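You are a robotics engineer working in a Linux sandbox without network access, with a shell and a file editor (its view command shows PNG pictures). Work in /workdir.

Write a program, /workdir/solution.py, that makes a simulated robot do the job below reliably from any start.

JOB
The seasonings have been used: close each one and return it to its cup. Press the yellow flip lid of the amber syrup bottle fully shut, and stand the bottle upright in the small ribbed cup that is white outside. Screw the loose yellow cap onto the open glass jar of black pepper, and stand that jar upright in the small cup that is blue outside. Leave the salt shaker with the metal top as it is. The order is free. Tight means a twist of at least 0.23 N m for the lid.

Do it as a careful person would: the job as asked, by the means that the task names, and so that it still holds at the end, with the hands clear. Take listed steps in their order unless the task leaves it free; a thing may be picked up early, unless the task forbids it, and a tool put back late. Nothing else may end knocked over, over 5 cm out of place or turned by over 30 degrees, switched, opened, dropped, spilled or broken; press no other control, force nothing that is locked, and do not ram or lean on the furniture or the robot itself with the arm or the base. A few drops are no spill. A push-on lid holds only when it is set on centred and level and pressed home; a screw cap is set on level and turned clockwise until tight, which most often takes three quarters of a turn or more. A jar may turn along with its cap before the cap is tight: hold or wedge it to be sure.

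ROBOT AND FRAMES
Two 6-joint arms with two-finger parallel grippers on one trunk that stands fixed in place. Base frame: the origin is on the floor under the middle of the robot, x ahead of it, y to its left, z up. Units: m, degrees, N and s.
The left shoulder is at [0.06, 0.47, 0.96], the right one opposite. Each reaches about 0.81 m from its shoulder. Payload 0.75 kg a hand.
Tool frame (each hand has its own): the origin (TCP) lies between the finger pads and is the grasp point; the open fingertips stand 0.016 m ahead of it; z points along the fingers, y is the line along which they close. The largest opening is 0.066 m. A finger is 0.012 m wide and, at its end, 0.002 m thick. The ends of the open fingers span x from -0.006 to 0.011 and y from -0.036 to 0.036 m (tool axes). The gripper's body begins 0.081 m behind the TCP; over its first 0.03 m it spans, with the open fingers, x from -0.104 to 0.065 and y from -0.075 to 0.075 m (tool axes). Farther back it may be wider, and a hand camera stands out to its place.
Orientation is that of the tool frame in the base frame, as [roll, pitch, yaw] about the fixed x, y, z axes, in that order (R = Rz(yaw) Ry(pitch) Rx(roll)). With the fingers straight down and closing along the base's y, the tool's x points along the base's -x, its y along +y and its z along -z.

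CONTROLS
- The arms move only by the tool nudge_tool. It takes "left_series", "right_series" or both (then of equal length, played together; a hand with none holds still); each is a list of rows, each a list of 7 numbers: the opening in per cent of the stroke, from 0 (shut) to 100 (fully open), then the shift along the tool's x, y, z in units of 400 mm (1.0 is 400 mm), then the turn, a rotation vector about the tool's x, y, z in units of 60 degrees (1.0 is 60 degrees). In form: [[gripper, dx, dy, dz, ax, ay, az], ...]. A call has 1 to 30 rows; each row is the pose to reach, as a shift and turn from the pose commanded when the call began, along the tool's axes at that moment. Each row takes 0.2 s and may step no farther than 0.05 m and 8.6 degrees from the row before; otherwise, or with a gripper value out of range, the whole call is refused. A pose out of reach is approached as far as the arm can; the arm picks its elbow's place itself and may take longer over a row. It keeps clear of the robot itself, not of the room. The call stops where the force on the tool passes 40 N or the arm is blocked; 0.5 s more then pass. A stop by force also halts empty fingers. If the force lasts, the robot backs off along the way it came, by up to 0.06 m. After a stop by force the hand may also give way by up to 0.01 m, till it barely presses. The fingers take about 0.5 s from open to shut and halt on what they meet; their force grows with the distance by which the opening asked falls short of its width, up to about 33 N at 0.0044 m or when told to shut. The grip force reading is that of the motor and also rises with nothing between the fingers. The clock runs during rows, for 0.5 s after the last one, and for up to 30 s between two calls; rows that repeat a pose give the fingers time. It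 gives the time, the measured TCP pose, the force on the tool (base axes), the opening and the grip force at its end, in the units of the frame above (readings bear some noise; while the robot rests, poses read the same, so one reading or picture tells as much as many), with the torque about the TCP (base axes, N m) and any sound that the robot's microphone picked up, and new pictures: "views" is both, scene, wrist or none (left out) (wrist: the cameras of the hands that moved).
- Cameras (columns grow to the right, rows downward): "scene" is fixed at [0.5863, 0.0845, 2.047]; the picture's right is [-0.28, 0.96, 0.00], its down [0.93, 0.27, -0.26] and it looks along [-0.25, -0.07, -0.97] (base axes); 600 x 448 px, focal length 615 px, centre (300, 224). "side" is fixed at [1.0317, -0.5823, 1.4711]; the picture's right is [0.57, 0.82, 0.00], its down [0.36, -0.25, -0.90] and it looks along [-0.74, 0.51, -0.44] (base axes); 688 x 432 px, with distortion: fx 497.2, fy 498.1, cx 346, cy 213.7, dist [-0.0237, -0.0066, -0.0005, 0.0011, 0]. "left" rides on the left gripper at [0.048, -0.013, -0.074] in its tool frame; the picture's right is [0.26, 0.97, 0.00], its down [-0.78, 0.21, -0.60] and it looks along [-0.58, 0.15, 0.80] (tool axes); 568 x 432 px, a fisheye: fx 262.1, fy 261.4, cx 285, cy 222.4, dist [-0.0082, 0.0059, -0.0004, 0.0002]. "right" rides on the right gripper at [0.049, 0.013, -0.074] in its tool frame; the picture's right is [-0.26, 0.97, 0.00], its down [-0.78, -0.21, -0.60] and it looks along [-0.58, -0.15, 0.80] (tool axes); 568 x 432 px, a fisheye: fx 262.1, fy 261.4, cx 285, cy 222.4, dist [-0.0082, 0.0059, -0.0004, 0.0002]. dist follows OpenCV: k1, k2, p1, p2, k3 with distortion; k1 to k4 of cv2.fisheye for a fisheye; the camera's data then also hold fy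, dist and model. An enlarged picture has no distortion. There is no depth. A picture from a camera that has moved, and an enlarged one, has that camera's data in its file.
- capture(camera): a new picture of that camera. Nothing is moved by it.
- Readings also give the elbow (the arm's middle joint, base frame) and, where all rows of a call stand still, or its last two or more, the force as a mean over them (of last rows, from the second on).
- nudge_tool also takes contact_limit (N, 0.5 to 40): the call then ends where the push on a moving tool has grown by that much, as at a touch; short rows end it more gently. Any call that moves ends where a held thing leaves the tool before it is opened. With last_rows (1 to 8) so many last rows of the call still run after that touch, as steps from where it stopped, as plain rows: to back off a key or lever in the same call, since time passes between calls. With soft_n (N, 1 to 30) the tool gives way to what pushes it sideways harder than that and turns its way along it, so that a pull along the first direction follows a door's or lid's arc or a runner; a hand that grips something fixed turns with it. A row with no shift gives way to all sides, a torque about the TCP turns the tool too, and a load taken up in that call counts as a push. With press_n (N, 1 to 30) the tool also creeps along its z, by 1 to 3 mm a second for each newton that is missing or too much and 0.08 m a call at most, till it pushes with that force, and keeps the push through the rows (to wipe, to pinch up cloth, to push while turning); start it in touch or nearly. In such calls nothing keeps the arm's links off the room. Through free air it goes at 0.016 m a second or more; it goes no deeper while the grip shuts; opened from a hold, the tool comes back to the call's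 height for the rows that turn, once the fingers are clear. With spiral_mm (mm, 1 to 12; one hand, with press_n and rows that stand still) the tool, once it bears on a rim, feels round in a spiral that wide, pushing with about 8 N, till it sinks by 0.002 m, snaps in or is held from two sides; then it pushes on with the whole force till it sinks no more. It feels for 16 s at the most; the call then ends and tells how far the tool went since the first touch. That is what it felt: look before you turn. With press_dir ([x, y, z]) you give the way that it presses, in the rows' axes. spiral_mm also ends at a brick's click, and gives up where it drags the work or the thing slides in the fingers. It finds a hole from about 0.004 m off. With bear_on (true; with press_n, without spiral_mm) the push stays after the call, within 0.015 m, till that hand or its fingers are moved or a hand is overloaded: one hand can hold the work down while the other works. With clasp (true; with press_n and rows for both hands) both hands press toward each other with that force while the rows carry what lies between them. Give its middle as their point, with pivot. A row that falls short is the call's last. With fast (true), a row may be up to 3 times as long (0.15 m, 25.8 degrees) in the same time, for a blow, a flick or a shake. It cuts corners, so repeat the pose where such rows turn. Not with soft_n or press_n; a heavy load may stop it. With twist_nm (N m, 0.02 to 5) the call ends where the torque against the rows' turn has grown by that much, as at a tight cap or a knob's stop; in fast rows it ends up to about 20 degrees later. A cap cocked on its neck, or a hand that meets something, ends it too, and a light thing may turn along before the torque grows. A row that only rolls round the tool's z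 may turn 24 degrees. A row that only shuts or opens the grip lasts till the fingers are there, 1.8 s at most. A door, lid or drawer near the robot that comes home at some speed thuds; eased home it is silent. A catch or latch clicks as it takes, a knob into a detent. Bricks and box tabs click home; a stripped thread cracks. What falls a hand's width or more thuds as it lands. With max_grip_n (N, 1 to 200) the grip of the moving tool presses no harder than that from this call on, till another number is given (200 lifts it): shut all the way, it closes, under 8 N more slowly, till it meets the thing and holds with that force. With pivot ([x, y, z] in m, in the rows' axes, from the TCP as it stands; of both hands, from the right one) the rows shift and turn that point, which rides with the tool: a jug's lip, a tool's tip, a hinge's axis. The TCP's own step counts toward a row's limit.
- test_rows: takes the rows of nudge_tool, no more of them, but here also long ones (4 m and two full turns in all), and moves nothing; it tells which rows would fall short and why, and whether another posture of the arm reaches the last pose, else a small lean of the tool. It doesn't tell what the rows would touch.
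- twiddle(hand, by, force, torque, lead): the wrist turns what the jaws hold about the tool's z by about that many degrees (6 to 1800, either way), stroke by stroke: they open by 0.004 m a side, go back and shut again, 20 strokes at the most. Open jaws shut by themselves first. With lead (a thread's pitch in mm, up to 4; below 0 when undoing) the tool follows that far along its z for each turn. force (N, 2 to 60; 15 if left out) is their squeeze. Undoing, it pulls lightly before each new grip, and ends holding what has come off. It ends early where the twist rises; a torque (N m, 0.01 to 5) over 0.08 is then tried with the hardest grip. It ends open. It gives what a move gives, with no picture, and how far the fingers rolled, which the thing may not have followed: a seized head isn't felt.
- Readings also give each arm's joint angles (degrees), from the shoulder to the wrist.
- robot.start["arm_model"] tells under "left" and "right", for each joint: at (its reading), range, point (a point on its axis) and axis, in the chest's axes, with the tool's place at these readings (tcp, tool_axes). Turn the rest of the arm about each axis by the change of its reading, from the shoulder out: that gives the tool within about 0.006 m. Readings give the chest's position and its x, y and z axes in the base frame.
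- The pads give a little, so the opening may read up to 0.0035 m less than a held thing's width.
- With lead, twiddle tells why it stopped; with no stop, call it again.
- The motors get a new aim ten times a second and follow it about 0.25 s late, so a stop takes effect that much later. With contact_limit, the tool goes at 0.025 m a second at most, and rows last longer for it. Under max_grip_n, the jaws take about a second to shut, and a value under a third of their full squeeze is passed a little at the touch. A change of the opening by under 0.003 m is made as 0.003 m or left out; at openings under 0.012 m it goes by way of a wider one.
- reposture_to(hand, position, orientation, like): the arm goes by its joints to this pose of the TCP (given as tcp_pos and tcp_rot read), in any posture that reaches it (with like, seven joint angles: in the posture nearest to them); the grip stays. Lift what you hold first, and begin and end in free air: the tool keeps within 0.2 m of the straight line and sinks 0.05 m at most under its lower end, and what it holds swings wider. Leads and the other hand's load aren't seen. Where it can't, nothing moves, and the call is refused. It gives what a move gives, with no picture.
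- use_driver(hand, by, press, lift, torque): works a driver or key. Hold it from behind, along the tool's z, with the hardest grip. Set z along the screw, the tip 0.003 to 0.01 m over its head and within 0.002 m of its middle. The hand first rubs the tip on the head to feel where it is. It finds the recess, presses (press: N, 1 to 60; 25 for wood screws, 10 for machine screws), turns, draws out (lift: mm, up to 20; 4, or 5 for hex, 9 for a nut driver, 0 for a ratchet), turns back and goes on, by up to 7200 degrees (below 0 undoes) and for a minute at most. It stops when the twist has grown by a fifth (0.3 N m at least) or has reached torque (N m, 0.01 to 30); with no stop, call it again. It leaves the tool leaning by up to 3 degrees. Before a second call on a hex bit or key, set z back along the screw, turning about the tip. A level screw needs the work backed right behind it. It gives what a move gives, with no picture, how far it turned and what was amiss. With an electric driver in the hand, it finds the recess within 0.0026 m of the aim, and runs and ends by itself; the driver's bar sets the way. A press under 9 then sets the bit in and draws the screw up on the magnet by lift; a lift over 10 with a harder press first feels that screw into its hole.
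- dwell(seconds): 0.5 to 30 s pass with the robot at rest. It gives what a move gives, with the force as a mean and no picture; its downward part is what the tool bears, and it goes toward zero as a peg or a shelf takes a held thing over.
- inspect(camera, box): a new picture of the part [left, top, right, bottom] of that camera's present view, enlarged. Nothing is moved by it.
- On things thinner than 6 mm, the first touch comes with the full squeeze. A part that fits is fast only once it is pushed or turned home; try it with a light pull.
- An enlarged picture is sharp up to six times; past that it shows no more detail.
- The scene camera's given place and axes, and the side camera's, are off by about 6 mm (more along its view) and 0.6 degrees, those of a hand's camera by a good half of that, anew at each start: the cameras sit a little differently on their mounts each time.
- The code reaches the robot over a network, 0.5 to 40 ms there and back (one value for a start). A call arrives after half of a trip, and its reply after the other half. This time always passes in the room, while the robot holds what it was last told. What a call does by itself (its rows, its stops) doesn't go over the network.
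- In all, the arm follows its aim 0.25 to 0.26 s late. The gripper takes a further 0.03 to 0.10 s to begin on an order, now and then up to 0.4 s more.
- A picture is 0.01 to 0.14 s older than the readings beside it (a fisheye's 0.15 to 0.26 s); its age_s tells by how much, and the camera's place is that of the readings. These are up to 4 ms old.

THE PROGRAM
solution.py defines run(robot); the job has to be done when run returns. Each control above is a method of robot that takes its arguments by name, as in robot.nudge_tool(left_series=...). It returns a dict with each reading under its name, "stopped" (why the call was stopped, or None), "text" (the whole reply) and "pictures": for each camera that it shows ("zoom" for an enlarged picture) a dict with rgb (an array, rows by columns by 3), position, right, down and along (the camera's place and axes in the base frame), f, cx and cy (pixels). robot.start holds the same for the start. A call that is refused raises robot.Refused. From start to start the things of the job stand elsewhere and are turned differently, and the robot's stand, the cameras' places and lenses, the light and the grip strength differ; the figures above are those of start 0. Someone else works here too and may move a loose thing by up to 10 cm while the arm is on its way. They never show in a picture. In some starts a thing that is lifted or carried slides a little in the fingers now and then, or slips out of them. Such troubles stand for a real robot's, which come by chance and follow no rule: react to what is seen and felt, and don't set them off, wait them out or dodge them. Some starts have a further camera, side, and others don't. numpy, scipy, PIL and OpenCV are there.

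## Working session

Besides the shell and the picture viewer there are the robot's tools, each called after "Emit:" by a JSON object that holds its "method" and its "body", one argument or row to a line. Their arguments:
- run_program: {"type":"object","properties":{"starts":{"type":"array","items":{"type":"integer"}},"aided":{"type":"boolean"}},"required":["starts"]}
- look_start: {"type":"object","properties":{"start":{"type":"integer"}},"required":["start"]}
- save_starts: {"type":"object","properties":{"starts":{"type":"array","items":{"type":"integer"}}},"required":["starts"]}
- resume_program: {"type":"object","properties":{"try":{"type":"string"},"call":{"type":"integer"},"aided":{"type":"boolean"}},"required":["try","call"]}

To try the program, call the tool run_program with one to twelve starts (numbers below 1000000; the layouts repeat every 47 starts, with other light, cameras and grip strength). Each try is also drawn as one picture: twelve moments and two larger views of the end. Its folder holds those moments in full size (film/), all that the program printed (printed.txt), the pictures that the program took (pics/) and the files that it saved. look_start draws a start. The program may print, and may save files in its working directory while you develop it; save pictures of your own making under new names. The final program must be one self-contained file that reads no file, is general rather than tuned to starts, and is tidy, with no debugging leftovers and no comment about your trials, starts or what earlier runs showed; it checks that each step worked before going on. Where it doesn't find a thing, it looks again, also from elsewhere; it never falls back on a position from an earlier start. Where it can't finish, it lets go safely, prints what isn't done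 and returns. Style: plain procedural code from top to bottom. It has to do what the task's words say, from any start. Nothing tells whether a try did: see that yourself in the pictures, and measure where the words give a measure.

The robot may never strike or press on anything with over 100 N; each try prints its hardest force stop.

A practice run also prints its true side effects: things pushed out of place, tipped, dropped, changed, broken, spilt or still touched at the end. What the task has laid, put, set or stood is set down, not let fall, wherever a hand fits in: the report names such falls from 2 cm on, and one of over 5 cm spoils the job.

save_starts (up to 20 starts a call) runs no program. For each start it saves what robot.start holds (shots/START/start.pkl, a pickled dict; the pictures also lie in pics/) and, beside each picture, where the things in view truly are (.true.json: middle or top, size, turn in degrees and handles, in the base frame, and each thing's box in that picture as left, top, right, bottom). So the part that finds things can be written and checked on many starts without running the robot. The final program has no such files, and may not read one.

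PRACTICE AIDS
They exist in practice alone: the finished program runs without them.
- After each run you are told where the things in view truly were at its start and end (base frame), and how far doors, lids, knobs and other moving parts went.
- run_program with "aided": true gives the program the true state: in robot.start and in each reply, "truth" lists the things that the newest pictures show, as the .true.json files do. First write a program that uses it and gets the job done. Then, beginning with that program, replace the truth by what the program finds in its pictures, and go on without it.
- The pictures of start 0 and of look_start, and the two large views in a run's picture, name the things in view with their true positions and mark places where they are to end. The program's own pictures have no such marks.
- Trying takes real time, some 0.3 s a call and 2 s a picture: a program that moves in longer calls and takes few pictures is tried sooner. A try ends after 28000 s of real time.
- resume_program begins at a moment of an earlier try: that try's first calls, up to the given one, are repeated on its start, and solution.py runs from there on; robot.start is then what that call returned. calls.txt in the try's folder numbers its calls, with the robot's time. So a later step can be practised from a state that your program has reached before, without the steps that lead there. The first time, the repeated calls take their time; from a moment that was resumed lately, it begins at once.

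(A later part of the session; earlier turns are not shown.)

```bash
cd /workdir; cat src/c_motion.py src/d_task.py
```

```text
# ---------------------------------------------------------------- keeping clear

# Each thing as upright cylinders (radius, top), and as balls (height, radius) when it is carried.
BULK = {'bottle': ((0.037, 0.115), (0.028, 0.14), (0.02, 0.178)), 'blue cup': ((0.045, 0.046),), 'white cup': ((0.045, 0.046),),
        'cap': ((0.02, 0.018),), 'jar': ((0.022, 0.1),), 'shaker': ((0.022, 0.09),)}


def cylinders(hand, spare):
    """The things that this hand does not carry, as rows of x, y, radius and top."""
    rows = [(0.0, 0.0, 0.04, 2.0)]
    for name in world['things']:
        if name not in spare and lineage(name)[-1] != hand:
            pose = pose_of(name)
            if name == 'lid':
                points = apply(pose, PARTS[name][0])
                rows.append((*points.mean(0)[:2], 0.02, points[:, 2].max() + 0.003))
                continue
            lying = np.sin(lean_of(name))
            for radius, top in BULK[name]:
                along = apply(pose, np.outer(np.linspace(top, 0, 1 + int(4.5 * lying)), UP))
                rows += [(x, y, radius, z + lying * radius) for x, y, z in along]
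    return np.array(rows)


def discs_of(name, pose):
    """A thing at this pose as level discs: rows of x, y, z and radius."""
    heights = [0] + [top for _, top in BULK[name]]
    return np.array([(*apply(pose, (0, 0, height)), radius) for (radius, _), height in zip(BULK[name], heights)])


def load_of(hand):
    """What a hand carries, as discs in its tool frame."""
    names = [name for name in world['things'] if name in BULK and lineage(name)[-1] == hand]
    return np.vstack([np.zeros((0, 4))] + [discs_of(name, inverse(pose_of(hand)) @ pose_of(name)) for name in names])


def surroundings(hand, spare=(), alone=False):
    """All that a moving hand has to keep clear of; alone, the other arm is taken to be out of the way."""
    other = OTHER[hand]
    centres, radii = arm_balls(other, true_joints(other), width_of(other))
    return {'cylinders': cylinders(hand, spare), 'other': (centres + (0, 0, 9 * alone), radii), 'load': load_of(hand),
            'opening': width_of(hand), 'elbow': 65 * DEG}


def clearance(hand, joints, around, low=False):
    """The least gap of an arm and its load to their surroundings; low, fingers and load may near the counter."""
    centres, radii = arm_balls(hand, joints, around['opening'])
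    x, y, radius, top = around['cylinders'].T
    beside = np.hypot(centres[:, :1] - x, centres[:, 1:2] - y) - radius
    floor = COUNTER + np.interp(centres[:, 0] + radii, (0.15, 0.22, 0.7, 0.74), (-0.08, 0, 0, 0.08))
    gaps = [np.min(np.hypot(np.maximum(beside, 0), np.maximum(centres[:, 2:] - top, 0)) - radii[:, None]),
            np.min((centres[:, 2] - radii - floor)[6 * low:])]
    if len(around['load']):
        discs, reach = apply(foot(hand) @ forward(hand, joints), around['load'][:, :3]), around['load'][:, 3]
        beside = np.hypot(discs[:, :1] - x, discs[:, 1:2] - y) - radius - reach[:, None]
        gaps += [np.maximum(beside, discs[:, 2:] - top).min(), discs[:, 2].min() - COUNTER + low]
        centres, radii = np.r_[centres, discs], np.r_[radii, reach]
    others, sizes = around['other']
    return min(*gaps, np.min(np.linalg.norm(centres[:, None] - others, axis=2) - radii[:, None] - sizes))


def strain(hand, poses, around):
    """How ill these poses suit an arm; infinite if it cannot take them.

    It counts if the arm is cramped, if its wrist is straight, and if it is stretched so far that the friction
    of its joints would read like a collision.
    """
    path = [np.zeros(6)]
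    for pose in poses:
        path.append(joints_for(hand, pose, path[-1], 3 * DEG))
        if path[-1] is None:
            return np.inf
    path = np.array(path[1:])
    gap = min(clearance(hand, joints, around, low=True) for joints in path)
    if gap < 0.004 or np.ptp(path[:, 3]) > 70 * DEG or abs(path[:, 3]).max() > 140 * DEG:
        return np.inf
    return (3 * ramp(gap, 0.03, 0.004) ** 2 + (max(around['elbow'] - path[:, 2].min(), 0) / (13 * DEG)) ** 2
            + 3 * ramp(abs(path[:, 4]).min(), 25 * DEG, 0) ** 2 + abs(path[:, 3]).max() / 3)


# ---------------------------------------------------------------- moving

# A joint at rest trails its aim by LAG, give or take BAND in the way that it last went.
PAD = np.array([0.003, 0, 0.007])
LAG = np.array([0, -0.9, 0.05, 0, -0.1, 0]) * DEG
BAND = np.array([0.1, 0.85, 0.38, 0.12, 0.13, 0.08]) * DEG
HOME = np.array([0, -20, 90, 0, 95, 0]) * DEG


class Trouble(Exception):
    """A step did not go as it should."""


def hand_pose(position, heading, tilt, roll=0):
    """A tool pose with the fingers tilted from straight down toward the heading."""
    return frame(position, turn(2, heading) @ turn(1, -tilt) @ np.diag([-1.0, 1, -1]) @ turn(2, roll))


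def bearing(hand, position):
    offset = position[:2] - shoulder(hand)[:2]
    return np.arctan2(offset[1], offset[0])


def true_joints(hand):
    pose, joints, _ = arm_state(hand)
    exact = backward(hand, pose, joints)
    exact = exact if exact is not None and abs(exact - joints).max() < 1.5 * DEG else joints
    return exact + world['x'][BLOCK[hand + ' joints']]


def joints_for(hand, pose, near=np.zeros(6), margin=0):
    """The true joint angles for a true tool pose; None if the arm cannot get there."""
    joints = backward(hand, inverse(foot(hand)) @ pose, near)
    if joints is None:
        return None
    read = joints - world['x'][BLOCK[hand + ' joints']]
    return joints if np.all((LIMITS[0] + margin < read) & (read < LIMITS[1] - margin)) else None


def between(start, end, step):
    """Poses along the straight way from one pose to another."""
    spin = Rotation.from_matrix(start[:3, :3].T @ end[:3, :3]).as_rotvec()
    shift = end[:3, 3] - start[:3, 3]
    count = int(max(np.linalg.norm(shift), 0.12 * np.linalg.norm(spin)) / step + 1)
    return [shifted(start @ twist((0, 0, 0, *spin * k / count)), shift * k / count) for k in range(1, count + 1)]


def call(control, **arguments):
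    reply = getattr(world['robot'], control)(**arguments)
    world['reading'] = reply
    return reply


def nudge(hand, rows, **options):
    """Play rows of shifts and turns; a stop is a trouble unless the options ask for one."""
    series = [[float(world['grip'][hand]), *(row[:3] / 0.4).tolist(), *(row[3:] / (60 * DEG)).tolist()] for row in rows]
    reply = call('nudge_tool', **{hand + '_series': series}, **options)
    if reply['stopped'] or 'press_n' in options:
        world['slack'][hand] = -LAG
    if reply['stopped'] and not options:
        raise Trouble(f"the {hand} arm was stopped: {reply['stopped']}")
    return reply


def play(hand, path, rest=1, bearing_down=0):
    """Take the arm through these true joint angles, taking up the slack of each joint that turns round."""
    offsets, heard = world['x'][BLOCK[hand + ' joints']], ''
    while path:
        last = true_joints(hand) - offsets
        origin = previous = forward(hand, last + LAG + world['slack'][hand])
        rows, slack = [], BAND * (0, bearing_down, 0, 0, 0, 0)
        while path and len(rows) < 24:
            joints, path = path[0] - offsets, path[1:]
            moving = abs(joints - last) > 0.08 * DEG
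            slack = np.where(moving, np.sign(joints - last) * BAND, slack)
            last = np.where(moving, joints, last)
            aim = forward(hand, last + LAG + slack)
            step = untwist(inverse(previous) @ aim)
            count = int(max(np.linalg.norm(step.reshape(2, 3), axis=1) / (0.045, 8 * DEG))) + 1
            rows += [untwist(inverse(origin) @ previous @ twist(step * k / count)) for k in range(1, count + 1)]
            previous = aim
        heard += nudge(hand, rows + rows[-1:] * min(rest * (not path), 30 - len(rows)))['text']
        world['slack'][hand] = np.clip(slack + last + offsets - true_joints(hand), -BAND, BAND)
    return heard


def glide(hand, *poses, step=0.008, rest=1):
    """Move the tool in straight lines through these poses."""
    path, start = [true_joints(hand)], pose_of(hand)
    for end in poses:
        for pose in between(start, end, step):
            path.append(joints_for(hand, pose, path[-1], -2 * DEG))
            if path[-1] is None:
                raise Trouble(f'the {hand} arm does not reach')
        start = end
    return play(hand, path[1:], rest)


def settle(hand, pose, within, tries=8):
    """Creep to a pose, sparing the joints that stick most; tell whether the tool, or its load's foot, got this near."""
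    point = np.r_[load_of(hand)[:, :3], [PAD]][0]

    def miss(joints):
        tool = foot(hand) @ forward(hand, joints)
        shift, spin = apply(tool, point) - apply(pose, point), untwist(tool @ inverse(pose))[3:]
        return np.r_[shift * (1, 1, 0.5), spin * (0.045, 0.045, 0.02)]

    for _ in range(tries):
        joints = true_joints(hand)
        error = miss(joints)
        if np.linalg.norm(error) < within:
            break
        slopes = np.array([miss(joints + 1e-6 * axis) - error for axis in np.eye(6)]).T / 1e-6
        for free in ((1, 0, 0, 1, 1, 1), (1, 0, 1, 1, 1, 1)):
            step = -np.linalg.lstsq(np.r_[slopes * free, 0.004 * np.eye(6)], np.r_[error, np.zeros(6)], rcond=None)[0]
            if np.linalg.norm(error + slopes @ step) < 0.6 * within and abs(step).max() < 3 * DEG:
                play(hand, [joints + step], rest=2)
                break
        else:
            glide(hand, pose, rest=2)
    return np.linalg.norm(miss(true_joints(hand))) < within


def joint_steps(start, end, step):
    count = int(np.max(abs(end - start) * (0.6, 0.6, 0.5, 0.25, 0.25, 0.22)) / step + 1)
    return list(np.linspace(start, end, count + 1)[1:])


def partway(hand, start, end, share, level, shift=0):
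    """Joint angles part of the way between two others; level, the tool goes straight and turns about the vertical."""
    joints = start + (end - start) * share
    pose = foot(hand) @ forward(hand, joints)
    if level:
        straight = foot(hand) @ ((1 - share) * forward(hand, start) + share * forward(hand, end))
        righting = Rotation.align_vectors(UP, pose[:3, :3] @ straight[2, :3])[0].as_matrix()
        pose = frame(straight[:3, 3], righting @ pose[:3, :3])
    return joints_for(hand, shifted(pose, shift), joints, -2 * DEG)


def detours(loaded):
    """Ways to try, as stops given by their share of the way and their shift: small ones first, for a load low ones."""
    chance = np.random.default_rng(0)
    yield []
    for high in (not loaded, True):
        for wide in np.linspace(0.03, 0.25, 150):
            for shares in ((0.5,), (0.15, 0.85)):
                yield [(share, wide * chance.uniform((-1, -1, 0), (1, 1, high))) for share in shares]
            yield [(share, wide * high * chance.uniform() * UP) for share in (0, 1)]


def route(hand, goal, gap):
    """Joint angles along a clear way to the goal, on which a load stays upright and, if it can, low."""
    around, start = surroundings(hand), true_joints(hand)
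    tightest = min(clearance(hand, start, around), clearance(hand, goal, around))
    gap = min(gap, tightest - 0.2 * abs(tightest))
    loaded, elbow = len(around['load']) > 0, min(start[2], goal[2], 80 * DEG) - 3 * DEG
    for detour in detours(loaded):
        elbow -= 0.04 * DEG
        stops = [partway(hand, start, goal, share, loaded, shift) for share, shift in detour]
        if any(stop is None for stop in stops):
            continue
        path = [start]
        for joints in (partway(hand, a, b, share, loaded) for a, b in zip([start] + stops, stops + [goal])
                       for share in np.linspace(0, 1, len(joint_steps(a, b, 0.022)) + 1)[1:]):
            if joints is None or joints[2] < elbow or abs(joints - path[-1]).max() > 20 * DEG or clearance(hand, joints, around) < gap:
                break
            path.append(joints)
        else:
            return path[1:]
    raise Trouble(f'no clear way for the {hand} arm')


def travel(hand, goal, gap=0.025, share=1):
    """Go to a pose, or to joint angles, by a clear way, or go a share of that way."""
    if goal.ndim == 2:
        goal = joints_for(hand, goal)
    if goal is None:
        raise Trouble(f'the {hand} arm does not reach')
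    if abs(goal - true_joints(hand)).max() > 2.5 * DEG or goal is not HOME:
        path = route(hand, goal, gap)
        play(hand, path[:int(np.ceil(share * len(path)))])


def press(hand, force, rows=6, roll=0, **options):
    """Let the tool sink straight down until it presses with this force, rolling it clockwise if asked."""
    rows = np.outer(np.arange(1, rows + 1) / rows, (0, 0, 0, 0, 0, roll))
    return nudge(hand, rows, press_n=force, press_dir=(-pose_of(hand)[2, :3]).tolist(), **options)


def set_grip(hand, width, rest=2, bearing_down=0):
    """Open or shut the fingers to this width while the arm stays put; give the width that they come to."""
    world['grip'][hand] = np.clip(100 * width / STROKE, 0, 100)
    play(hand, [true_joints(hand)], rest, bearing_down)
    return width_of(hand)


def limit_grip(hand, force):
    nudge(hand, [np.zeros(6)], max_grip_n=force)


def shoot(camera):
    return make_view(camera, world['robot'].capture(camera=camera)['pictures'][camera])


def look(camera, view=None):
    """Update the filter with a new picture and give what it shows; what is not in its place is sought around it."""
    if camera in SIDE:
        loosen(camera + ' joints', np.full(6, 0.06 * DEG))
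    view = observe(view or shoot(camera))
    for name in view['missed']:
        if name in BULK and not world['things'][name]['parent'] and detect([view], name, place_of(name)):
            view['found'][name] = 1
    return view['found']


# ---------------------------------------------------------------- finding the things

# Places above the counter to look from, for the left hand: the tool's position, its heading and its tilt.
LOOKOUTS = [((0.37, 0.36, 1.19), -10, 20), ((0.36, 0.21, 1.19), -50, 30), ((0.34, 0.13, 1.19), -22, 27)]
FURTHER_LOOKOUTS = [((0.36, 0.54, 1.19), 5, 20), ((0.47, 0.40, 1.19), -25, 28), ((0.46, 0.24, 1.19), -35, 36),
                    ((0.38, 0.07, 1.19), -45, 40)]


def forget(name):
    world['lost'].add(name)
    if name == 'cap':
        world['done'].discard('cap on')
    for rider in riders(name):
        del world['things'][rider]


def refit(views):
    """Fit the filter afresh to these pictures, beginning for each camera with the one that leads to the best fit."""
    for name in BULK:
        if name in world['things'] and not world['things'][name]['parent']:
            stand(name, pose_of(name))
    for name, sigma in ERRORS.items():
        reset_block(name, sigma)
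    for camera in ('scene', *SIDE):
        own = [view for view in views if view['camera'] == camera]
        x, covariance, tries = world['x'], world['P'], []
        for first in range(min(len(own), 4)):
            world['x'], world['P'] = x.copy(), covariance.copy()
            fitted = [dict(observe(view)) for view in own[first:] + own[:first]]
            tries.append((sum(sum(view['found'].values()) for view in fitted), first, fitted, world['x'], world['P']))
        _, first, fitted, world['x'], world['P'] = max(tries, key=lambda result: result[0])
        for view, best in zip(own[first:] + own[:first], fitted):
            view.update(best)


def review(views):
    """Fit the filter to these pictures, and forget what most of them miss."""
    refit(views)
    for name in reversed(BULK):
        if name in world['things'] and name not in world['done']:
            if sum(name in view['found'] for view in views) < sum(name in view['missed'] for view in views):
                forget(name)


def identify(views):
    """Find the things in these pictures, first those with a telling colour; the cap may also sit on the jar."""
    review(views)
    for name in ('bottle', 'cap', 'blue cup', 'white cup', 'jar', 'shaker'):
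        known = name in world['things'] or name == 'cap' and 'cap on' in world['done']
        fresh = not known and detect([view for view in views if view['camera'] in SIDE or name == 'white cup' and view['found']], name)
        if name == 'bottle' and name in world['things'] and 'lid' not in world['done']:
            find_lid(views)
        if fresh:
            review(views)
    if 'jar' in world['things'] and 'cap' not in world['things']:
        seat_cap()
        review(views)


def look_from(lookouts):
    views = []
    for hand, side in SIDE.items():
        for position, heading, tilt in lookouts:
            travel(hand, hand_pose(np.multiply(position, (1, side, 1)), side * heading * DEG, tilt * DEG), 0.04)
            views.append(shoot(hand))
        travel(hand, HOME)
    return views


def look_on(hand, place):
    """Look at a place with a free hand, from as near as it can come; give what the picture shows."""
    around, options = surroundings(hand), []
    around['other'] = around['other'][0], around['other'][1] + 0.04
    for distance in np.arange(0.15, 0.5, 0.05):
        for heading in bearing(hand, place) + np.array([-30, 0, 30]) * DEG:
            pose = hand_pose((*(place - distance * turn(2, heading)[:, 0])[:2], 1.18), heading, 20 * DEG)
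            options.append((strain(hand, [pose], around) + 10 * distance, pose))
    travel(hand, *cheapest(options, f'the {hand} hand has nowhere to look from'))
    return look(hand)


def counter_edge(views):
    """How far ahead the counter surely begins: at the straight edge that the views show, else at the nearest thing."""
    nearest = min((place_of(name)[0] - BULK[name][0][0] for name in BULK if name in world['things']), default=0.5)
    ahead = np.arange(0.23, max(nearest, 0.23) + 0.01, 0.002)
    lines = np.stack(np.meshgrid(ahead, np.arange(-0.6, 0.6, 0.01), COUNTER, indexing='ij'), -1)[:, :, 0]
    total = weight = 0
    for view in views:
        points = apply(inverse(camera_pose(view, world['x'])), lines)
        places, distances = pixels(view, points), np.linalg.norm(points, axis=2)
        along = np.gradient(places, axis=1)
        layer = np.rint(np.arctan2(along[..., 0], -along[..., 1]) * 16 / np.pi).astype(int) % 16
        seen = (sample(view['robot'], places) > distances) & (points[..., 2] > 0.3 * distances)
        scores = (sample(view['edges'], places, layer) * seen).sum(1) / np.maximum(seen.sum(1), 1)
        shown = ramp(seen.sum(1), 10, 30)
        total, weight = total + maximum_filter1d(scores, 5) * shown, weight + shown
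    scores = total / np.maximum(weight, 1.5)
    return ahead[scores > 0.85 * scores.max()].max() if scores.max() > 0.4 else nearest


def survey():
    """Look the counter over with all cameras, and again from elsewhere if a thing is not found."""
    for hand in SIDE:
        travel(hand, HOME)
    scene = observe(shoot('scene'))
    for name in ('bottle', 'cap', 'blue cup'):
        if name not in world['things'] and not world['done']:
            detect([scene], name)
    views = [scene]
    for lookouts in (LOOKOUTS, FURTHER_LOOKOUTS):
        views += look_from(lookouts)
        identify(views)
        if all(name in world['things'] for name in BULK):
            break
    world['edge'] = counter_edge(views)


def confirm(camera, name, planned):
    """Make sure in a new picture that a thing is still about where the plan has it."""
    if not set(riders(name)) & set(look(camera)):
        raise Trouble(f'the {name} is not where it was')
    if np.linalg.norm(place_of(name) - planned[:3, 3]) > 0.015:
        raise Trouble(f'the {name} has moved')


def least_cost(options):
    return min((option[0] for option in options), default=np.inf)


def cheapest(options, complaint):
    cost, *choice = min(options, key=lambda option: option[0], default=(np.inf,))
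    if cost == np.inf:
        raise Trouble(complaint)
    return choice
```

```bash
cd /workdir; cat src/e_lid.py src/f_carry.py
```

```text
# ---------------------------------------------------------------- the flip lid

def lid_at(opening):
    """The pose of the lid if it were swung to this opening."""
    return pose_of('lid') @ frame(rotation=turn(0, np.arctan2(-pose_of('lid')[2, 1], pose_of('lid')[2, 2]) - opening))


def lid_stroke(rotation):
    """Poses in which the shut fingers push the lid down, and how far the fingertip has to stand off it."""
    edges = finger(1, 0, FINGER)
    edges = np.vstack([np.linspace(edges[i], edges[j], 24) for i, j in ((1, 9), (3, 11), (0, 4), (2, 6))])
    edges = np.r_[edges, edges * (1, -1, 1)] @ rotation.T
    tip = rotation @ (0.006, 0, 0.0168)
    poses, worst = [], 0
    for opening in np.linspace(lean_of('lid') + 12 * DEG, 0, 13):
        lid = lid_at(opening)
        position = apply(lid, (0, -0.027, 0.0095)) - tip
        x, y, z = apply(inverse(lid), edges + position).T
        off = np.max(0.0095 - z[np.hypot(x, y + 0.0195) < 0.021])
        poses.append(frame(position + off * lid[:3, 2], rotation))
        worst = max(worst, off)
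    return poses, worst


def shutting():
    """The ways of shutting the lid: their cost, the hand and its rotation."""
    options = []
    for hand in SIDE:
        around = dict(surroundings(hand, ('bottle', 'lid'), alone=True), opening=0)
        for tilt in range(10, 81, 10):
            for swing in range(-60, 61, 20):
                rotation = hand_pose(UP, bearing(hand, place_of('bottle')) + swing * DEG, tilt * DEG)[:3, :3]
                poses, off = lid_stroke(rotation)
                cost = strain(hand, [shifted(poses[0], 0.035 * UP), *poses[::4], shifted(poses[-1], -0.02 * UP)], around)
                options.append((cost + off / 0.01 + tilt / 60 + abs(swing) / 60, hand, rotation))
    return options


def measure_lid(hand, *expected):
    """How far the lid stands open in a new picture."""
    del world['things']['lid']
    view = shoot(hand)
    seen = look(hand, view)
    find_lid([view], *expected)
    if not {'bottle', 'lid'} & {*seen, *observe(view)['found']}:
        raise Trouble('the bottle is not where it was')
    return lean_of('lid')


def shut_lid():
    need('bottle')
    if least_cost(shutting()) == np.inf:
        move_to('bottle', free_places('bottle', 0.05)[:20])
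    hand, rotation = cheapest(shutting(), 'neither hand reaches the lid')
    planned, opening = pose_of('lid'), lean_of('lid')
    travel(hand, shifted(lid_stroke(rotation)[0][0], 0.035 * UP), 0.015)
    if abs(measure_lid(hand, inverse(pose_of('bottle')) @ planned) - opening) > 20 * DEG or apart(place_of('lid'), planned[:3, 3]) > 0.015:
        raise Trouble('the lid is not as it was')
    planned = pose_of('bottle')
    set_grip(hand, 0)
    settle(hand, shifted(lid_stroke(rotation)[0][0], 0.02 * UP), 0.003)
    confirm(hand, 'bottle', planned)
    poses = lid_stroke(rotation)[0]
    settle(hand, poses[0], 0.003)
    heard = glide(hand, *poses[1:], step=0.004)
    for force in (8, 14, 20):
        heard += press(hand, force, 8)['text']
        if 'click' in heard:
            break
    settle(hand, shifted(poses[-1], 0.025 * UP), 0.008)
    set_grip(hand, STROKE)
    loosen('bottle', spread((0.002, 0.002, 0), (0, 0, 2)))
    if 'click' in heard:
        shut = measure_lid(hand, lid_pose(0)) < 8 * DEG
    else:
        shut = measure_lid(hand) < 4 * DEG and opening < 8 * DEG
    if not shut:
        raise Trouble('the lid has not shut')
    put_thing('lid', lid_pose(0), spread(0.0002, 0.1), 'bottle')


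# ---------------------------------------------------------------- picking and placing

# The height at which each thing is gripped, its width there, and how far the hand backs off to be clear of it.
GRIPS = {'bottle': (0.159, 0.039, 0.055), 'jar': (0.059, 0.042, 0.055), 'cap': (0.012, 0.038, 0.038)}
# How far each thing may hang askew between the pads (degrees).
ASKEW = {'bottle': 5, 'jar': 1, 'cap': 0.5}
# The heights at which the pads may come to hold a thing that slides in them.
HOLDS = {'bottle': (0.159, 0.168), 'jar': (0.059, 0.069, 0.079, 0.089, 0.099), 'cap': (0.012,)}
# The squeeze under which a thing that is held by its top swings freely (N).
LIGHT_GRIP = {'bottle': 9, 'jar': 4}
# How high things are carried above the counter, and how high above its floor they come over a cup.
LOW, OVER = 0.02, 0.066
# A place that both hands reach well.
MIDDLE = np.array([0.42, 0, COUNTER])


def backed(pose, distance):
    return pose @ frame((0, 0, -distance))


def back_off(hand, name):
    set_grip(hand, STROKE)
    settle(hand, backed(pose_of(hand), GRIPS[name][2]), 0.008)


def grip_pose(name, place, heading, tilt):
    """The pose of a hand that grips a thing which stands at this place."""
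    return hand_pose(place + GRIPS[name][0] * UP, heading, tilt) @ frame(-PAD * (name != 'cap', 1, 1))


def room_for(hand, *names):
    """The surroundings of an empty, open hand that is to work on these things."""
    spare = [rider for name in names for rider in riders(name)]
    return dict(surroundings(hand, spare, alone=True), opening=STROKE, load=(), elbow=(85 if 'bottle' in names else 65) * DEG)


def stance(hand, name, place, tilt, height, around):
    """The cost and heading of the best way to grip a thing at a place, to lift it and to back off from it."""
    best = np.inf, 0
    for swing in sorted(np.arange(-90, 91, 15) * DEG, key=abs):
        if abs(swing) < best[0]:
            heading = bearing(hand, place) + swing
            pose = grip_pose(name, place, heading, tilt)
            best = min(best, (strain(hand, [pose, backed(pose, GRIPS[name][2]), shifted(pose, height * UP)], around) + abs(swing), heading))
    return best


def carrying(name, start, goal, height):
    """The ways of carrying a thing from place to place: their cost, the hand, its tilt and its heading at the pick."""
    options = []
    for hand in SIDE:
        around = room_for(hand, name)
        for tilt in np.arange(0, 51 if name == 'cap' else 91, 10) * DEG:
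            cost, heading = stance(hand, name, start, tilt, LOW, around)
            if cost < np.inf:
                cost += stance(hand, name, goal, tilt, height, around)[0] + abs(tilt - (name != 'cap') * 30 * DEG)
                options.append((cost, hand, tilt, heading))
    return options


def aim_at(name, heading, tilt):
    """The pose of a hand that grips a thing as it now stands or lies."""
    return grip_pose(name, apply(pose_of(name), GRIPS[name][0] * UP) - GRIPS[name][0] * UP, heading, tilt)


def reach_round(hand, name, heading, tilt):
    """Bring the open fingers round a thing, guided by the hand's camera."""
    planned = pose_of(name)
    travel(hand, backed(aim_at(name, heading, tilt), GRIPS[name][2]))
    for back, within in ((0.025, 0.004), (0, 0.002)):
        confirm(hand, name, planned)
        settle(hand, backed(aim_at(name, heading, tilt), back), within)
    confirm(hand, name, planned)


def clamp(hand, name):
    set_grip(hand, 0, rest=6, bearing_down=0.5)
    if abs(width_of(hand) - GRIPS[name][1]) > 0.006:
        raise Trouble(f'the fingers did not get the {name}')


def grasp(hand, name, heading, tilt):
    """Grip a thing and note how it sits in the fingers: still on its floor, but squared up between the pads."""
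    reach_round(hand, name, heading, tilt)
    clamp(hand, name)
    standing = pose_of(name)
    put_thing(name, inverse(pose_of(hand)) @ standing, spread(0.002, 4), hand)
    ahead = unit(np.cross(pose_of(hand)[:3, 1], UP))
    constrain(lambda x: np.array([pose_of(name, x)[:3, 2] @ ahead, pose_of(name, x)[2, 3] - standing[2, 3]]), (0.2 * DEG, 0.0003))
    centre(hand, name)


def centre(hand, name):
    """Tell the filter that a held thing lies midway between the fingers and square to them."""
    def off_centre(x):
        held = inverse(pose_of(hand, x)) @ pose_of(name, x)
        return np.array([apply(held, GRIPS[name][0] * UP)[1], held[1, 2]])
    constrain(off_centre, (0.0003, ASKEW[name] * DEG))


def standing_pose(hand, name, place, heading):
    """The pose of a hand in which what it holds stands upright at a place."""
    held = inverse(pose_of(hand)) @ pose_of(name)
    up = held[:3, 2]
    left = unit((0, 1, 0) - up * up[1])
    rotation = turn(2, heading) @ np.array([np.cross(left, up), left, up])
    return frame(place - rotation @ held[:3, 3], rotation)


def holds(hand):
    return 0.025 < width_of(hand) < 0.05


def slide_to(hand, name, height):
    """Take a held thing to have slid until the pads are at this height on it."""
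    world['x'][BLOCK[name].start + 2] += apply(inverse(pose_of(name)) @ pose_of(hand), PAD)[2] - height


def measure_hold(hand, name):
    """Measure anew how a thing sits in the fingers, where it may have slid or swung; give what the camera shows."""
    view = take_up(shoot(hand))
    x, covariance, trials = world['x'], world['P'], []
    guesses = [(None, spread(0.001, ASKEW[name] / 5), 0), (None, spread(0.005, ASKEW[name] / 5), 0.06), (None, spread(0.005, 5), 0.12)]
    for height, doubt, handicap in guesses + [(height, spread(0.003, 3), 0.12) for height in HOLDS[name]]:
        world['x'], world['P'] = x.copy(), covariance.copy()
        if height:
            slide_to(hand, name, height)
        loosen(name, doubt)
        centre(hand, name)
        filtered, total = (world['x'], world['P']), 0
        for part in sorted(set(riders(name)) - {'lid'}):
            score, _, *filtered = search(view, part, *filtered)
            total += score - handicap
        trials.append((total, world['x'], world['P']))
    world['x'], world['P'] = max(trials, key=lambda trial: trial[0])[1:]
    return look(hand, view)


def check_hold(hand, name):
    """Make sure that a thing is still seen in the fingers; if it is not, reckon with its having slid all the way."""
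    found = measure_hold(hand, name) if holds(hand) else {}
    if name not in found:
        slide_to(hand, name, HOLDS[name][-1])
        raise Trouble(f'the {name} has slipped')
    return found


def lift(hand, name, level):
    """Bring a held thing to this level, and do so again if it is seen to have slid."""
    for _ in range(3):
        settle(hand, shifted(pose_of(hand), (level - place_of(name)[2]) * UP), 0.003)
        check_hold(hand, name)
        if place_of(name)[2] > level - 0.008:
            break


def pick(name, options):
    """Pick a thing up in the best of these ways; give the hand."""
    hand, tilt, heading = cheapest(options, f'neither hand can carry the {name}')
    travel(OTHER[hand], HOME)
    grasp(hand, name, heading, tilt)
    loosen(hand + ' joints', np.full(6, 0.15 * DEG))
    loosen(name, spread(0.0005, ASKEW[name] / 3))
    lift(hand, name, place_of(name)[2] + LOW)
    return hand


def leaving(hand, name, place, height, *spare):
    """The cost and heading of the best way to stand a held thing at a place."""
    tilt = np.arcsin(np.clip(-pose_of(hand)[:3, 0] @ pose_of(name)[:3, 2], -1, 1))
    return stance(hand, name, place, tilt, height, room_for(hand, name, *spare))


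def hover(hand, name, place, height, *spare, share=1):
    """Bring a held thing upright to this height above a place; give the hand's heading."""
    heading, = cheapest([leaving(hand, name, place, height, *spare)], f'the {name} cannot be brought to its place')
    travel(hand, standing_pose(hand, name, place + height * UP, heading), 0.02, share)
    return heading


def release(hand, name, floor):
    """Open the fingers and back off from a thing that stands at this height."""
    pose = pose_of(name)
    stand(name, frame((*pose[:2, 3], floor), turn(2, np.arctan2(pose[1, 0], pose[0, 0]))), 0.004)
    back_off(hand, name)


def sink(hand, name, level):
    """Let a held thing sink until something bears it; tell whether it got down to this level."""
    for force in (3, 3, 3, 4, 5, 6):
        height = place_of(name)[2]
        press(hand, force)
        if height - place_of(name)[2] < 0.001 and -0.005 < height - level < 0.003:
            break
    return place_of(name)[2] < level + 0.007


def lower(hand, name, place, heading):
    glide(hand, standing_pose(hand, name, place + 0.005 * UP, heading), step=0.004)
    return sink(hand, name, place[2])


def free_places(name, gap, near=MIDDLE):
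    """Places on the counter where a thing would stand this far from all others, the nearest to a point first."""
    x, y, radius, _ = cylinders(None, riders(name)).T
    places = [np.array([ahead, aside, COUNTER]) for ahead in np.arange(world['edge'] + 0.04, 0.62, 0.02)
              for aside in np.arange(-0.44, 0.45, 0.02)]
    places.sort(key=lambda place: apart(place, near))
    return [place for place in places if np.min(np.hypot(x - place[0], y - place[1]) - radius) > BULK[name][0][0] + gap]


def set_down(hand, name, place):
    """Stand a held thing on the counter."""
    heading = hover(hand, name, place, LOW)
    measure_hold(hand, name)
    look('scene')
    if not any(np.linalg.norm(free - place) < 0.015 for free in free_places(name, 0.01)):
        raise Trouble(f'the place for the {name} is taken')
    settle(hand, standing_pose(hand, name, place + 0.015 * UP, heading), 0.004)
    if not lower(hand, name, place, heading):
        raise Trouble(f'the {name} does not come to stand')
    release(hand, name, COUNTER)
    confirm(hand, name, pose_of(name))


def move_to(name, places):
    """Carry a thing to the first of these places that a hand can take it to; tell whether there is one."""
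    for place in places:
        options = carrying(name, place_of(name), place, LOW)
        if least_cost(options) < np.inf:
            hand = pick(name, options)
            set_down(hand, name, place)
            travel(hand, HOME)
            return True
    return False


def approach(hand, name, goal):
    """Carry a held thing low over the counter, where it cannot fall far, and raise it only next to its goal."""
    for place in free_places(name, 0.02, goal + 0.03 * unit((place_of(name) - goal) * (1, 1, 0)))[:30]:
        if leaving(hand, name, place, goal[2] - COUNTER)[0] < 3:
            hover(hand, name, place, LOW)
            check_hold(hand, name)
            look('scene')
            return lift(hand, name, goal[2])


def floor_of(cup):
    return place_of(cup) + CUP_FLOOR * UP


def in_cup(name):
    return CUP_OF[name] in world['things'] and apart(place_of(name), place_of(CUP_OF[name])) < 0.03


def raising(name, top, place, heading, tilt):
    """The arc on which a hand raises the top of a fallen thing until the thing hangs just above a place."""
    start = aim_at(top, heading, tilt)
    height = (inverse(pose_of(name)) @ pose_of(top))[2, 3] + 0.008
    way = grip_pose(top, place + height * UP, heading, tilt)[:3, 3] - start[:3, 3]
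    return [shifted(start, way * (1 - np.cos(angle), 1 - np.cos(angle), np.sin(angle))) for angle in np.linspace(0, 90 * DEG, 7)]


def stand_up(name):
    """Stand a fallen thing up: held lightly by its top, it swings upright between the pads."""
    top = 'cap' if name == 'jar' and 'cap on' in world['done'] else name
    heel = apply(pose_of(name), heel_of(name))
    places = [floor_of(CUP_OF[name])] if heel[2] > COUNTER + CUP_FLOOR / 2 else free_places(name, 0.025, heel)[:80:2]
    along, options = np.arctan2(pose_of(name)[1, 2], pose_of(name)[0, 2]), []
    for hand in SIDE:
        around = dict(room_for(hand, name), elbow=60 * DEG)
        for heading, steepest in ((along, 30), (along + np.pi, 50)):
            for tilt in np.arange(0, steepest + 1, 10) * DEG:
                start = backed(aim_at(top, heading, tilt), GRIPS[top][2])
                for place in places if strain(hand, [start], around) < np.inf else ():
                    cost = strain(hand, [start, *raising(name, top, place, heading, tilt)[::3]], around)
                    options.append((cost + 25 * apart(place, heel), hand, heading, tilt, place))
    hand, heading, tilt, place = cheapest(options, f'neither hand can stand the {name} up')
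    reach_round(hand, top, heading, tilt)
    arc = raising(name, top, place, heading, tilt)
    try:
        limit_grip(hand, LIGHT_GRIP[name])
        clamp(hand, top)
        glide(hand, *arc[1:], step=0.005, rest=4)
        press(hand, 3, 8)
    finally:
        limit_grip(hand, 200)
    below = apply(pose_of(hand), PAD) * (1, 1, 0) + place * UP
    stand(name, frame(below, turn(2, along + np.pi / 2)))
    back_off(hand, top)
    confirm(hand, name, pose_of(name))
    travel(hand, HOME)


def need(*names):
    """Make sure that these things are known and upright."""
    look('scene')
    for name in names:
        if name not in world['things']:
            raise Trouble(f'the {name} cannot be found')
        if name in LIGHT_GRIP and lean_of(name) > 10 * DEG:
            stand_up(name)


def lower_into_cup(hand, name, cup):
    """Centre a held thing over its cup and lower it; tell whether it got down."""
    planned, watching = place_of(cup), False
    hover(hand, name, floor_of(cup), OVER, share=0.5)
    lift(hand, name, floor_of(cup)[2] + OVER)
    heading = hover(hand, name, floor_of(cup), OVER)
    for _ in range(3):
        seen = {**check_hold(hand, name), **look('scene')}
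        if cup not in seen:
            seen, watching = look(OTHER[hand]) if watching else look_on(OTHER[hand], planned), True
        if cup not in seen:
            raise Trouble(f'the {cup} is not where it was')
        if apart(place_of(cup), planned) > 0.015:
            return False
        if place_of(name)[2] < floor_of(cup)[2] + 0.058 and apart(place_of(name), place_of(cup)) < 0.002:
            break
        settle(hand, standing_pose(hand, name, floor_of(cup) + 0.052 * UP, heading), 0.0015)
    if lower(hand, name, floor_of(cup), heading):
        return True
    lift(hand, name, floor_of(cup)[2] + OVER)
    loosen(cup, spread((0.005, 0.005, 0), 0))
    return False


def stow(name):
    """Stand a thing in its cup, by way of the middle of the counter if neither hand reaches both well."""
    cup = CUP_OF[name]
    need(name, cup)
    if in_cup(name):
        return
    direct = least_cost(carrying(name, place_of(name), floor_of(cup), OVER))
    move_to(name, (place for place in free_places(name, 0.04)[:12 * (direct > 3)]
                   if least_cost(carrying(name, place_of(name), place, LOW))
                   + least_cost(carrying(name, place, floor_of(cup), OVER)) + 1.5 < direct))
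    hand = pick(name, carrying(name, place_of(name), floor_of(cup), OVER))
    approach(hand, name, floor_of(cup) + OVER * UP)
    if not any(lower_into_cup(hand, name, cup) for _ in range(4)):
        raise Trouble(f'the {name} does not go into its cup')
    release(hand, name, floor_of(cup)[2])
    confirm(hand, name, pose_of(name))
    for each in (hand, OTHER[hand]):
        travel(each, HOME)
    look('scene')
    if not in_cup(name):
        raise Trouble(f'the {name} is not in its cup')
```

```bash
cd /workdir; cat src/g_cap.py src/h_run.py; cat dev/harness.py; cat dev/stub.py; cat dev/exp.py
```

```text
# ---------------------------------------------------------------- the screw cap

# One hand holds the jar from the side while the other turns the cap from above, a stroke at a time.
HOLD_TILT, SWEEP = 80 * DEG, 120 * DEG
SNUG, TIGHT = 0.2, 0.42


def holding(hand, place):
    """The cost and heading of the best way to hold the jar at a place."""
    return stance(hand, 'jar', place, HOLD_TILT, 0, room_for(hand, 'jar', 'cap'))


def turning(hand, place, held_from):
    """The cost and first heading of the best stroke on which the hand's camera stays off the holding hand."""
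    around, options = room_for(hand, 'jar', 'cap'), []
    for heading in held_from + np.arange(-10, 131, 20) * DEG:
        poses = [grip_pose('cap', place + SEAT * UP, heading - back, 0) for back in np.linspace(0, SWEEP, 5)]
        cost = strain(hand, [backed(poses[0], GRIPS['cap'][2])] + poses, around)
        options.append((cost + abs(wrap(heading - SWEEP / 2 - bearing(hand, place))) / 2, heading))
    return min(options)


def capping(hand, start, place):
    """The ways for a hand to carry the cap from its start onto the jar, if that stood at this place."""
    options = []
    for tilt in np.arange(0, 41, 10) * DEG:
        cost, heading = stance(hand, 'cap', start, tilt, LOW, room_for(hand, 'cap'))
        if cost < np.inf:
            cost += stance(hand, 'cap', place + SEAT * UP, tilt, 0.045, room_for(hand, 'cap', 'jar'))[0]
            options.append((cost + 3 * tilt, hand, tilt, heading))
    return options


def work_cost(hand, place):
    """How ill a place for the jar suits, if this hand is to turn the cap."""
    if apart(place, shoulder(hand)) > 0.56:
        return np.inf
    cost, held_from = holding(OTHER[hand], place)
    if cost < np.inf:
        cost += turning(hand, place, held_from)[0]
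    if cost < np.inf and 'cap on' not in world['done']:
        cost += min(least_cost(capping(hand, place_of('cap'), place)), 6)
    return cost


def place_jar():
    """See to it that the jar stands where both hands can work on it; give the hand that is to turn the cap."""
    need('jar', 'cap')
    staying = min(work_cost(hand, place_of('jar')) for hand in SIDE)
    places = free_places('jar', 0.035)
    costs = [min(work_cost(hand, place) for hand in SIDE) if abs(place[1]) < 0.3 else np.inf for place in places]
    move_to('jar', [places[index] for index in np.argsort(costs)[:8] if costs[index] + 1.5 < staying])
    return cheapest([(work_cost(hand, place_of('jar')), hand) for hand in SIDE], 'there is no room to cap the jar')[0]


def hold_jar(hand):
    if world['things']['jar']['parent'] != hand:
        heading, = cheapest([holding(hand, place_of('jar'))], f'the {hand} hand cannot hold the jar')
        grasp(hand, 'jar', heading, HOLD_TILT)


def cap_on_jar():
    """Where the cap is as seen from the jar's foot."""
    return (inverse(pose_of('jar')) @ pose_of('cap'))[:3, 3]


def cap_is_down():
    """Whether the cap has gone over the neck, where the thread holds it."""
    return 'jar' in world['things'] and cap_on_jar()[2] < SEAT + 0.006 and np.linalg.norm(cap_on_jar()[:2]) < 0.006


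def put_cap_on():
    hand = place_jar()
    holder = OTHER[hand]
    direct = least_cost(capping(hand, place_of('cap'), place_of('jar')))
    move_to('cap', (place for place in free_places('cap', 0.04)[:200 * (direct > 6)]
                    if least_cost(capping(hand, place, place_of('jar'))) < 4))
    pick('cap', capping(hand, place_of('cap'), place_of('jar')))
    approach(hand, 'cap', place_of('jar') + (SEAT + 0.045) * UP)
    heading = hover(hand, 'cap', place_of('jar') + SEAT * UP, 0.045, 'jar')
    check_hold(hand, 'cap')
    hold_jar(holder)
    for _ in range(3):
        for height, within in ((0.02, 0.004), (0.01, 0.002), (0.005, 0.001)):
            settle(hand, standing_pose(hand, 'cap', apply(pose_of('jar'), (RIM + height) * UP), heading), within)
            check_hold(hand, 'cap')
            look(holder)
        glide(hand, standing_pose(hand, 'cap', apply(pose_of('jar'), (RIM - 0.004) * UP), heading), step=0.002)
        press(hand, 3)
        for options in ({}, {'spiral_mm': 3}):
            if cap_on_jar()[2] > SEAT + 0.003:
                press(hand, 4, **options)
        check_hold(hand, 'cap')
        look(holder)
        if cap_is_down():
            seat_cap()
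            back_off(hand, 'cap')
            confirm(holder, 'cap', pose_of('cap'))
            return
    raise Trouble('the cap does not go onto the jar')


def tighten(hand):
    """Wind the gripped cap on by small steps; tell whether the twist got well past tight."""
    for _ in range(20):
        twist_now = nudge(hand, [np.array([0, 0, 0, 0, 0, 2.5 * DEG])] * 3)[hand + '_moment'][2]
        if twist_now > TIGHT:
            return True
    return False


def screw_cap():
    """Turn the cap clockwise, stroke by stroke, until it is snug, and then tighten it."""
    holder = world['things']['jar']['parent'] or OTHER[place_jar()]
    hand = OTHER[holder]
    hold_jar(holder)
    held_from = np.arctan2(pose_of(holder)[1, 2], pose_of(holder)[0, 2])
    heading, = cheapest([turning(hand, place_of('jar'), held_from)], f'the {hand} hand cannot turn the cap')
    reach_round(hand, 'cap', heading, 0)
    wound, snug, tight = true_joints(hand)[5], False, False
    for _ in range(12):
        clamp(hand, 'cap')
        tight = snug and tighten(hand)
        if tight:
            break
        if not snug:
            reply = press(hand, 3, 20, SWEEP, twist_nm=SNUG)
        snug = not snug and ('torque' in (reply['stopped'] or '') or reply[hand + '_moment'][2] > SNUG)
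        set_grip(hand, 0.054)
        joints = true_joints(hand)
        play(hand, joint_steps(joints, np.r_[joints[:5], wound], 0.03))
        confirm(hand, 'cap', pose_of('cap'))
        settle(hand, grip_pose('cap', place_of('cap'), heading, 0), 0.002)
    back_off(hand, 'cap')
    loosen('cap', spread((0, 0, 0.002), 2))
    confirm(holder, 'cap', pose_of('cap'))
    if not tight:
        raise Trouble('the cap does not get tight')
    travel(hand, HOME)
    release(holder, 'jar', COUNTER)
    confirm(holder, 'jar', pose_of('jar'))
    travel(holder, HOME)


# ---------------------------------------------------------------- the job

def park(hand, name, at_once):
    """Stand a held thing at the nearest free place; if it is low already, or has to go at once, right where it is."""
    if not holds(hand):
        forget(name)
    elif name == 'cap' and place_of(name)[2] > COUNTER + SEAT / 2 and cap_is_down():
        seat_cap()
    elif at_once or place_of(name)[2] < COUNTER + CUP_FLOOR + 0.004:
        sink(hand, name, COUNTER)
        release(hand, name, COUNTER)
    else:
        if clearance(hand, true_joints(hand), surroundings(hand)) < 0.01:
            settle(hand, shifted(pose_of(hand), 0.04 * UP), 0.005)
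        for place in free_places(name, 0.04, place_of(name)):
            if leaving(hand, name, place, LOW)[0] < 3:
                return set_down(hand, name, place)


def free_hands():
    """Put down whatever is held, the jar last, and withdraw both arms."""
    for hand in sorted(SIDE, key=lambda hand: 'jar' in riders(hand)):
        for at_once in (False, False, True):
            for name in [name for name, thing in world['things'].items() if thing['parent'] == hand]:
                try:
                    park(hand, name, at_once)
                except Trouble as trouble:
                    print(f'Putting down: {trouble}')
        if riders(hand):
            raise Trouble(f'the {hand} hand cannot put its load down')
        set_grip(hand, STROKE)
        if clearance(hand, true_joints(hand), surroundings(hand)) < 0.01:
            back_off(hand, 'cap')
        travel(hand, HOME)


# Each step with its name, what it does and what it has to follow.
STEPS = [('lid', shut_lid, None),
         ('bottle', lambda: stow('bottle'), 'lid'),
         ('cap on', put_cap_on, None),
         ('cap', screw_cap, 'cap on'),
         ('jar', lambda: stow('jar'), 'cap')]
UNDONE = {'lid': "the bottle's lid is not shut", 'bottle': 'the bottle is not in the white cup',
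          'cap': "the jar's cap is not tight", 'jar': 'the jar is not in the blue cup'}


def run(robot):
    begin(robot)
    failures, ready = {name: 0 for name, _, _ in STEPS}, False
    while True:
        open_steps = [(name, step) for name, step, after in STEPS
                      if name not in world['done'] and failures[name] < 4 and (after is None or after in world['done'])]
        if not open_steps:
            break
        name, step = open_steps[0]
        try:
            if not ready:
                free_hands()
                survey()
                ready = True
            else:
                step()
                world['done'].add(name)
        except (Trouble, robot.Refused) as trouble:
            print(f'Starting afresh: {trouble}')
            failures[name] += 1
            ready = False
    try:
        free_hands()
    except (Trouble, robot.Refused) as trouble:
        print(f'Cannot withdraw: {trouble}')
    for name, complaint in UNDONE.items():
        if name not in world['done']:
            print(f'Not done: {complaint}')
"""Development wrapper: logs calls, draws overlays, keeps checkpoints."""
import sys,pickle,time,traceback,os,copy
sys.path.insert(0,'/workdir/dev')
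import numpy as np,cv2
import sol
from sol import *
from off import draw,true_poses,NAMES
np.set_printoptions(precision=1,suppress=True,linewidth=220)
H={'n':0,'T':{},'log':[],'f':None,'pic':0}
def say(*a):
    print('[%d]'%H['n'],*a,file=H['f'],flush=True)
def fmt(v,k=1,p=1): return '('+' '.join('%.*f'%(p,a*k) for a in v)+')'
class Spy:
    def __init__(s,r): s._r=r; s.start=r.start; s.Refused=r.Refused
    def __getattr__(s,k):
        f=getattr(s._r,k)
        def g(**a):
            r=f(**a); H['n']+=1
            if 'truth' in r: H['truth']=r['truth']; true_poses(r['truth'],H['T'])
            H['log'].append((k,a,{x:y for x,y in r.items() if x not in('truth',)}))
            if 'left_tcp_pos' in r:
                sol.world['reading']=r
                h=a.get('hand') or ('left' if 'left_series' in a else 'right')
                o=' '.join(f'{x}={y}' for x,y in a.items() if 'series' not in x and x not in('hand','press_dir'))
                P=sol.pose_of(h); head=r['text'].split('\n'); extra=[l for l in head if not l.startswith(('left','right','chest','time','taken'))]
                say(k[:5],h[0],len(a.get(h+'_series',[])),o or '',fmt(P[:3,3],1000),'F',fmt(r[h+'_ft_force'],1,0),'Mz',r[h+'_moment'][2],'j6 %d'%r[h+'_joint angles'][-1],'w%.1f'%(1000*r[h+'_gripper_width']),' | '.join(e for e in extra if not e.startswith('stopped:')).replace('the commanded pose is now the measured one','')[:300])
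            return r
        return g
def errors(names=None):
    out=''
    for n in names or sol.world['things']:
        if n in H['T'] and not sol.world['things'][n]['parent']:
            e=(sol.place_of(n)-H['T'][n][:3,3])*1000; out+=' %s%s'%(n[:2],fmt(e[:2]))
    return out
MID={'bottle':0.083,'jar':0.05,'cap':0.009}
def held_errors():
    if 'truth' not in H: return ''
    W=sol.world['things']; L=H['truth']['things'] if isinstance(H['truth'],dict) else H['truth']
    off=[(sol.place_of(n)-H['T'][n][:3,3])[:2] for n in W if n in H['T'] and not W[n]['parent']]
    off=np.r_[np.median(off,0),0] if off else np.zeros(3); out=''
    for t in L:
        n=NAMES.get(t['name'])
        if n in MID and n in W and 'centre' in t and (W[n]['parent'] or t.get('tilt',0)>1):
            P=sol.pose_of(n); out+=' HELD %s%s tilt %.0f/%d'%(n,fmt(apply(P,MID[n]*UP)-t['centre']-off,1000,0),np.arccos(min(1,P[2,2]))/DEG,t.get('tilt',0))
    return out
_observe=sol.observe; _detect=sol.detect; _make=sol.make_view
def make_view(c,p):
    v=_make(c,p); v['n']=H['n']; return v
_search=sol.search; _track=sol.track; _stand=sol.stand; N=[]
def search(v,name,x,P,**k):
    r=_search(v,name,x,P,**k)
    if r[1]>0.25: N.append(f'{name} {r[0]:.2f}/{r[1]:.1f}')
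    return r
def track(v,names):
    N.clear(); r=_track(v,names); v.setdefault('tries',[]).append((sum(r[0].values()),list(N))); return r
def stand(name,pose,*a):
    N.append(f'\n      ?{name}@{pose[0, 3]:.3f},{pose[1, 3]:.3f},{np.arccos(min(pose[2,2],1))/DEG:.0f}'); return _stand(name,pose,*a)
sol.search=search; sol.track=track; sol.stand=stand
def observe(v):
    v['tries']=[]; _observe(v); notes=max(v['tries'],key=lambda t:t[0])[1]
    say('LOOK',v['n'],v['camera'],' '.join(notes).replace(' cup','').replace('0.','.'),'| err',errors(),held_errors())
    cv2.imwrite(H.get('dir','.')+'/o_%03d_%s.jpg'%(v['n'],v['camera']),draw(v,v['found']))
    return v
def detect(views,name,*a,**k):
    N.clear(); t=time.time(); r=_detect(views,name,*a,**k)
    say('DETECT',name,r,errors([name]) if r else '','%.1fs'%(time.time()-t),' '.join(N).replace(' '+name+' ',' ').replace('0.','.')); return r
sol.observe=observe; sol.detect=detect; sol.make_view=make_view
def checkpoint(tag):
    pickle.dump((H['n'],{k:v for k,v in sol.world.items() if k!='robot'},H['T']),open('cp_%s.pkl'%tag,'wb')); say('CHECKPOINT',tag)
def restore(robot,path):
    H['n'],w,H['T']=pickle.load(open(path,'rb')); sol.world.update({'lost':set(),**w},robot=robot,reading=robot.start)
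def go(robot,f):
    __import__('shutil').copy('/workdir/dev/sol.py','sol.py'); H['f']=open('log.txt','w'); spy=Spy(robot); H['log'].append(('start',{},robot.start))
    if 'truth' in robot.start: true_poses(robot.start['truth'],H['T'])
    sol.print=lambda *a:(print(*a),say('PRINT',*a))
    try: f(spy)
    except Exception: traceback.print_exc(limit=-3,file=sys.stdout); say(traceback.format_exc())
    pickle.dump((H['log'],H['T']),open('log.pkl','wb')); H['f'].close()
def offline(run,tag):
    """Load a checkpoint with the reading that went with it."""
    import types
    L,T=pickle.load(open(f'/workdir/runs/{run}/log.pkl','rb'))
    H['f']=sys.stdout; H['n'],w,H['T']=pickle.load(open(f'/workdir/runs/{run}/cp_{tag}.pkl','rb'))
    sol.world.update(w); return L

def tru(name):
    L=H['truth']['things'] if isinstance(H['truth'],dict) else H['truth']
    t=[t for t in L if NAMES.get(t['name'])==name and 'centre' in t]
    return (fmt(t[0]['centre'],1000,0)+' yaw %d tilt %d'%(t[0].get('yaw',0),t[0].get('tilt',0))) if t else '-'
def rep(*names):
    for n in names:
        P=sol.pose_of(n); say('  EST',n,fmt(apply(P,(0,0,{'bottle':0.083,'jar':0.05,'cap':0.009}.get(n,0.023))),1000),'up',fmt(P[:2,2],1/DEG),'TRUE',tru(n))

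def traced(module,name):
    f=getattr(module,name)
    def g(*a,**k):
        say('>>',name,*[x if isinstance(x,str) else '%.0f'%(x/DEG) for x in a if isinstance(x,(str,float))]); r=f(*a,**k)
        if name in('measure_lid',): say('   =',r/DEG)
        return r
    setattr(module,name,g)
for _n in ('survey','free_hands','grasp','hover','lower','release','set_down','measure_lid','park','reach_round','move_to','stand_up','look_on'): traced(sol,_n)
def _step(name,f):
    def g():
        say('STEP',name); checkpoint('%s_%d'%(name.replace(' ',''),H['n'])); f()
    return g
sol.STEPS[:]=[(n,_step(n,f),a) for n,f,a in sol.STEPS]
import sys
sys.path.insert(0,'/workdir/dev')
def run(robot):
    import harness, exp
    harness.go(robot,exp.f)
import harness,sol
def f(robot): sol.run(robot)
```

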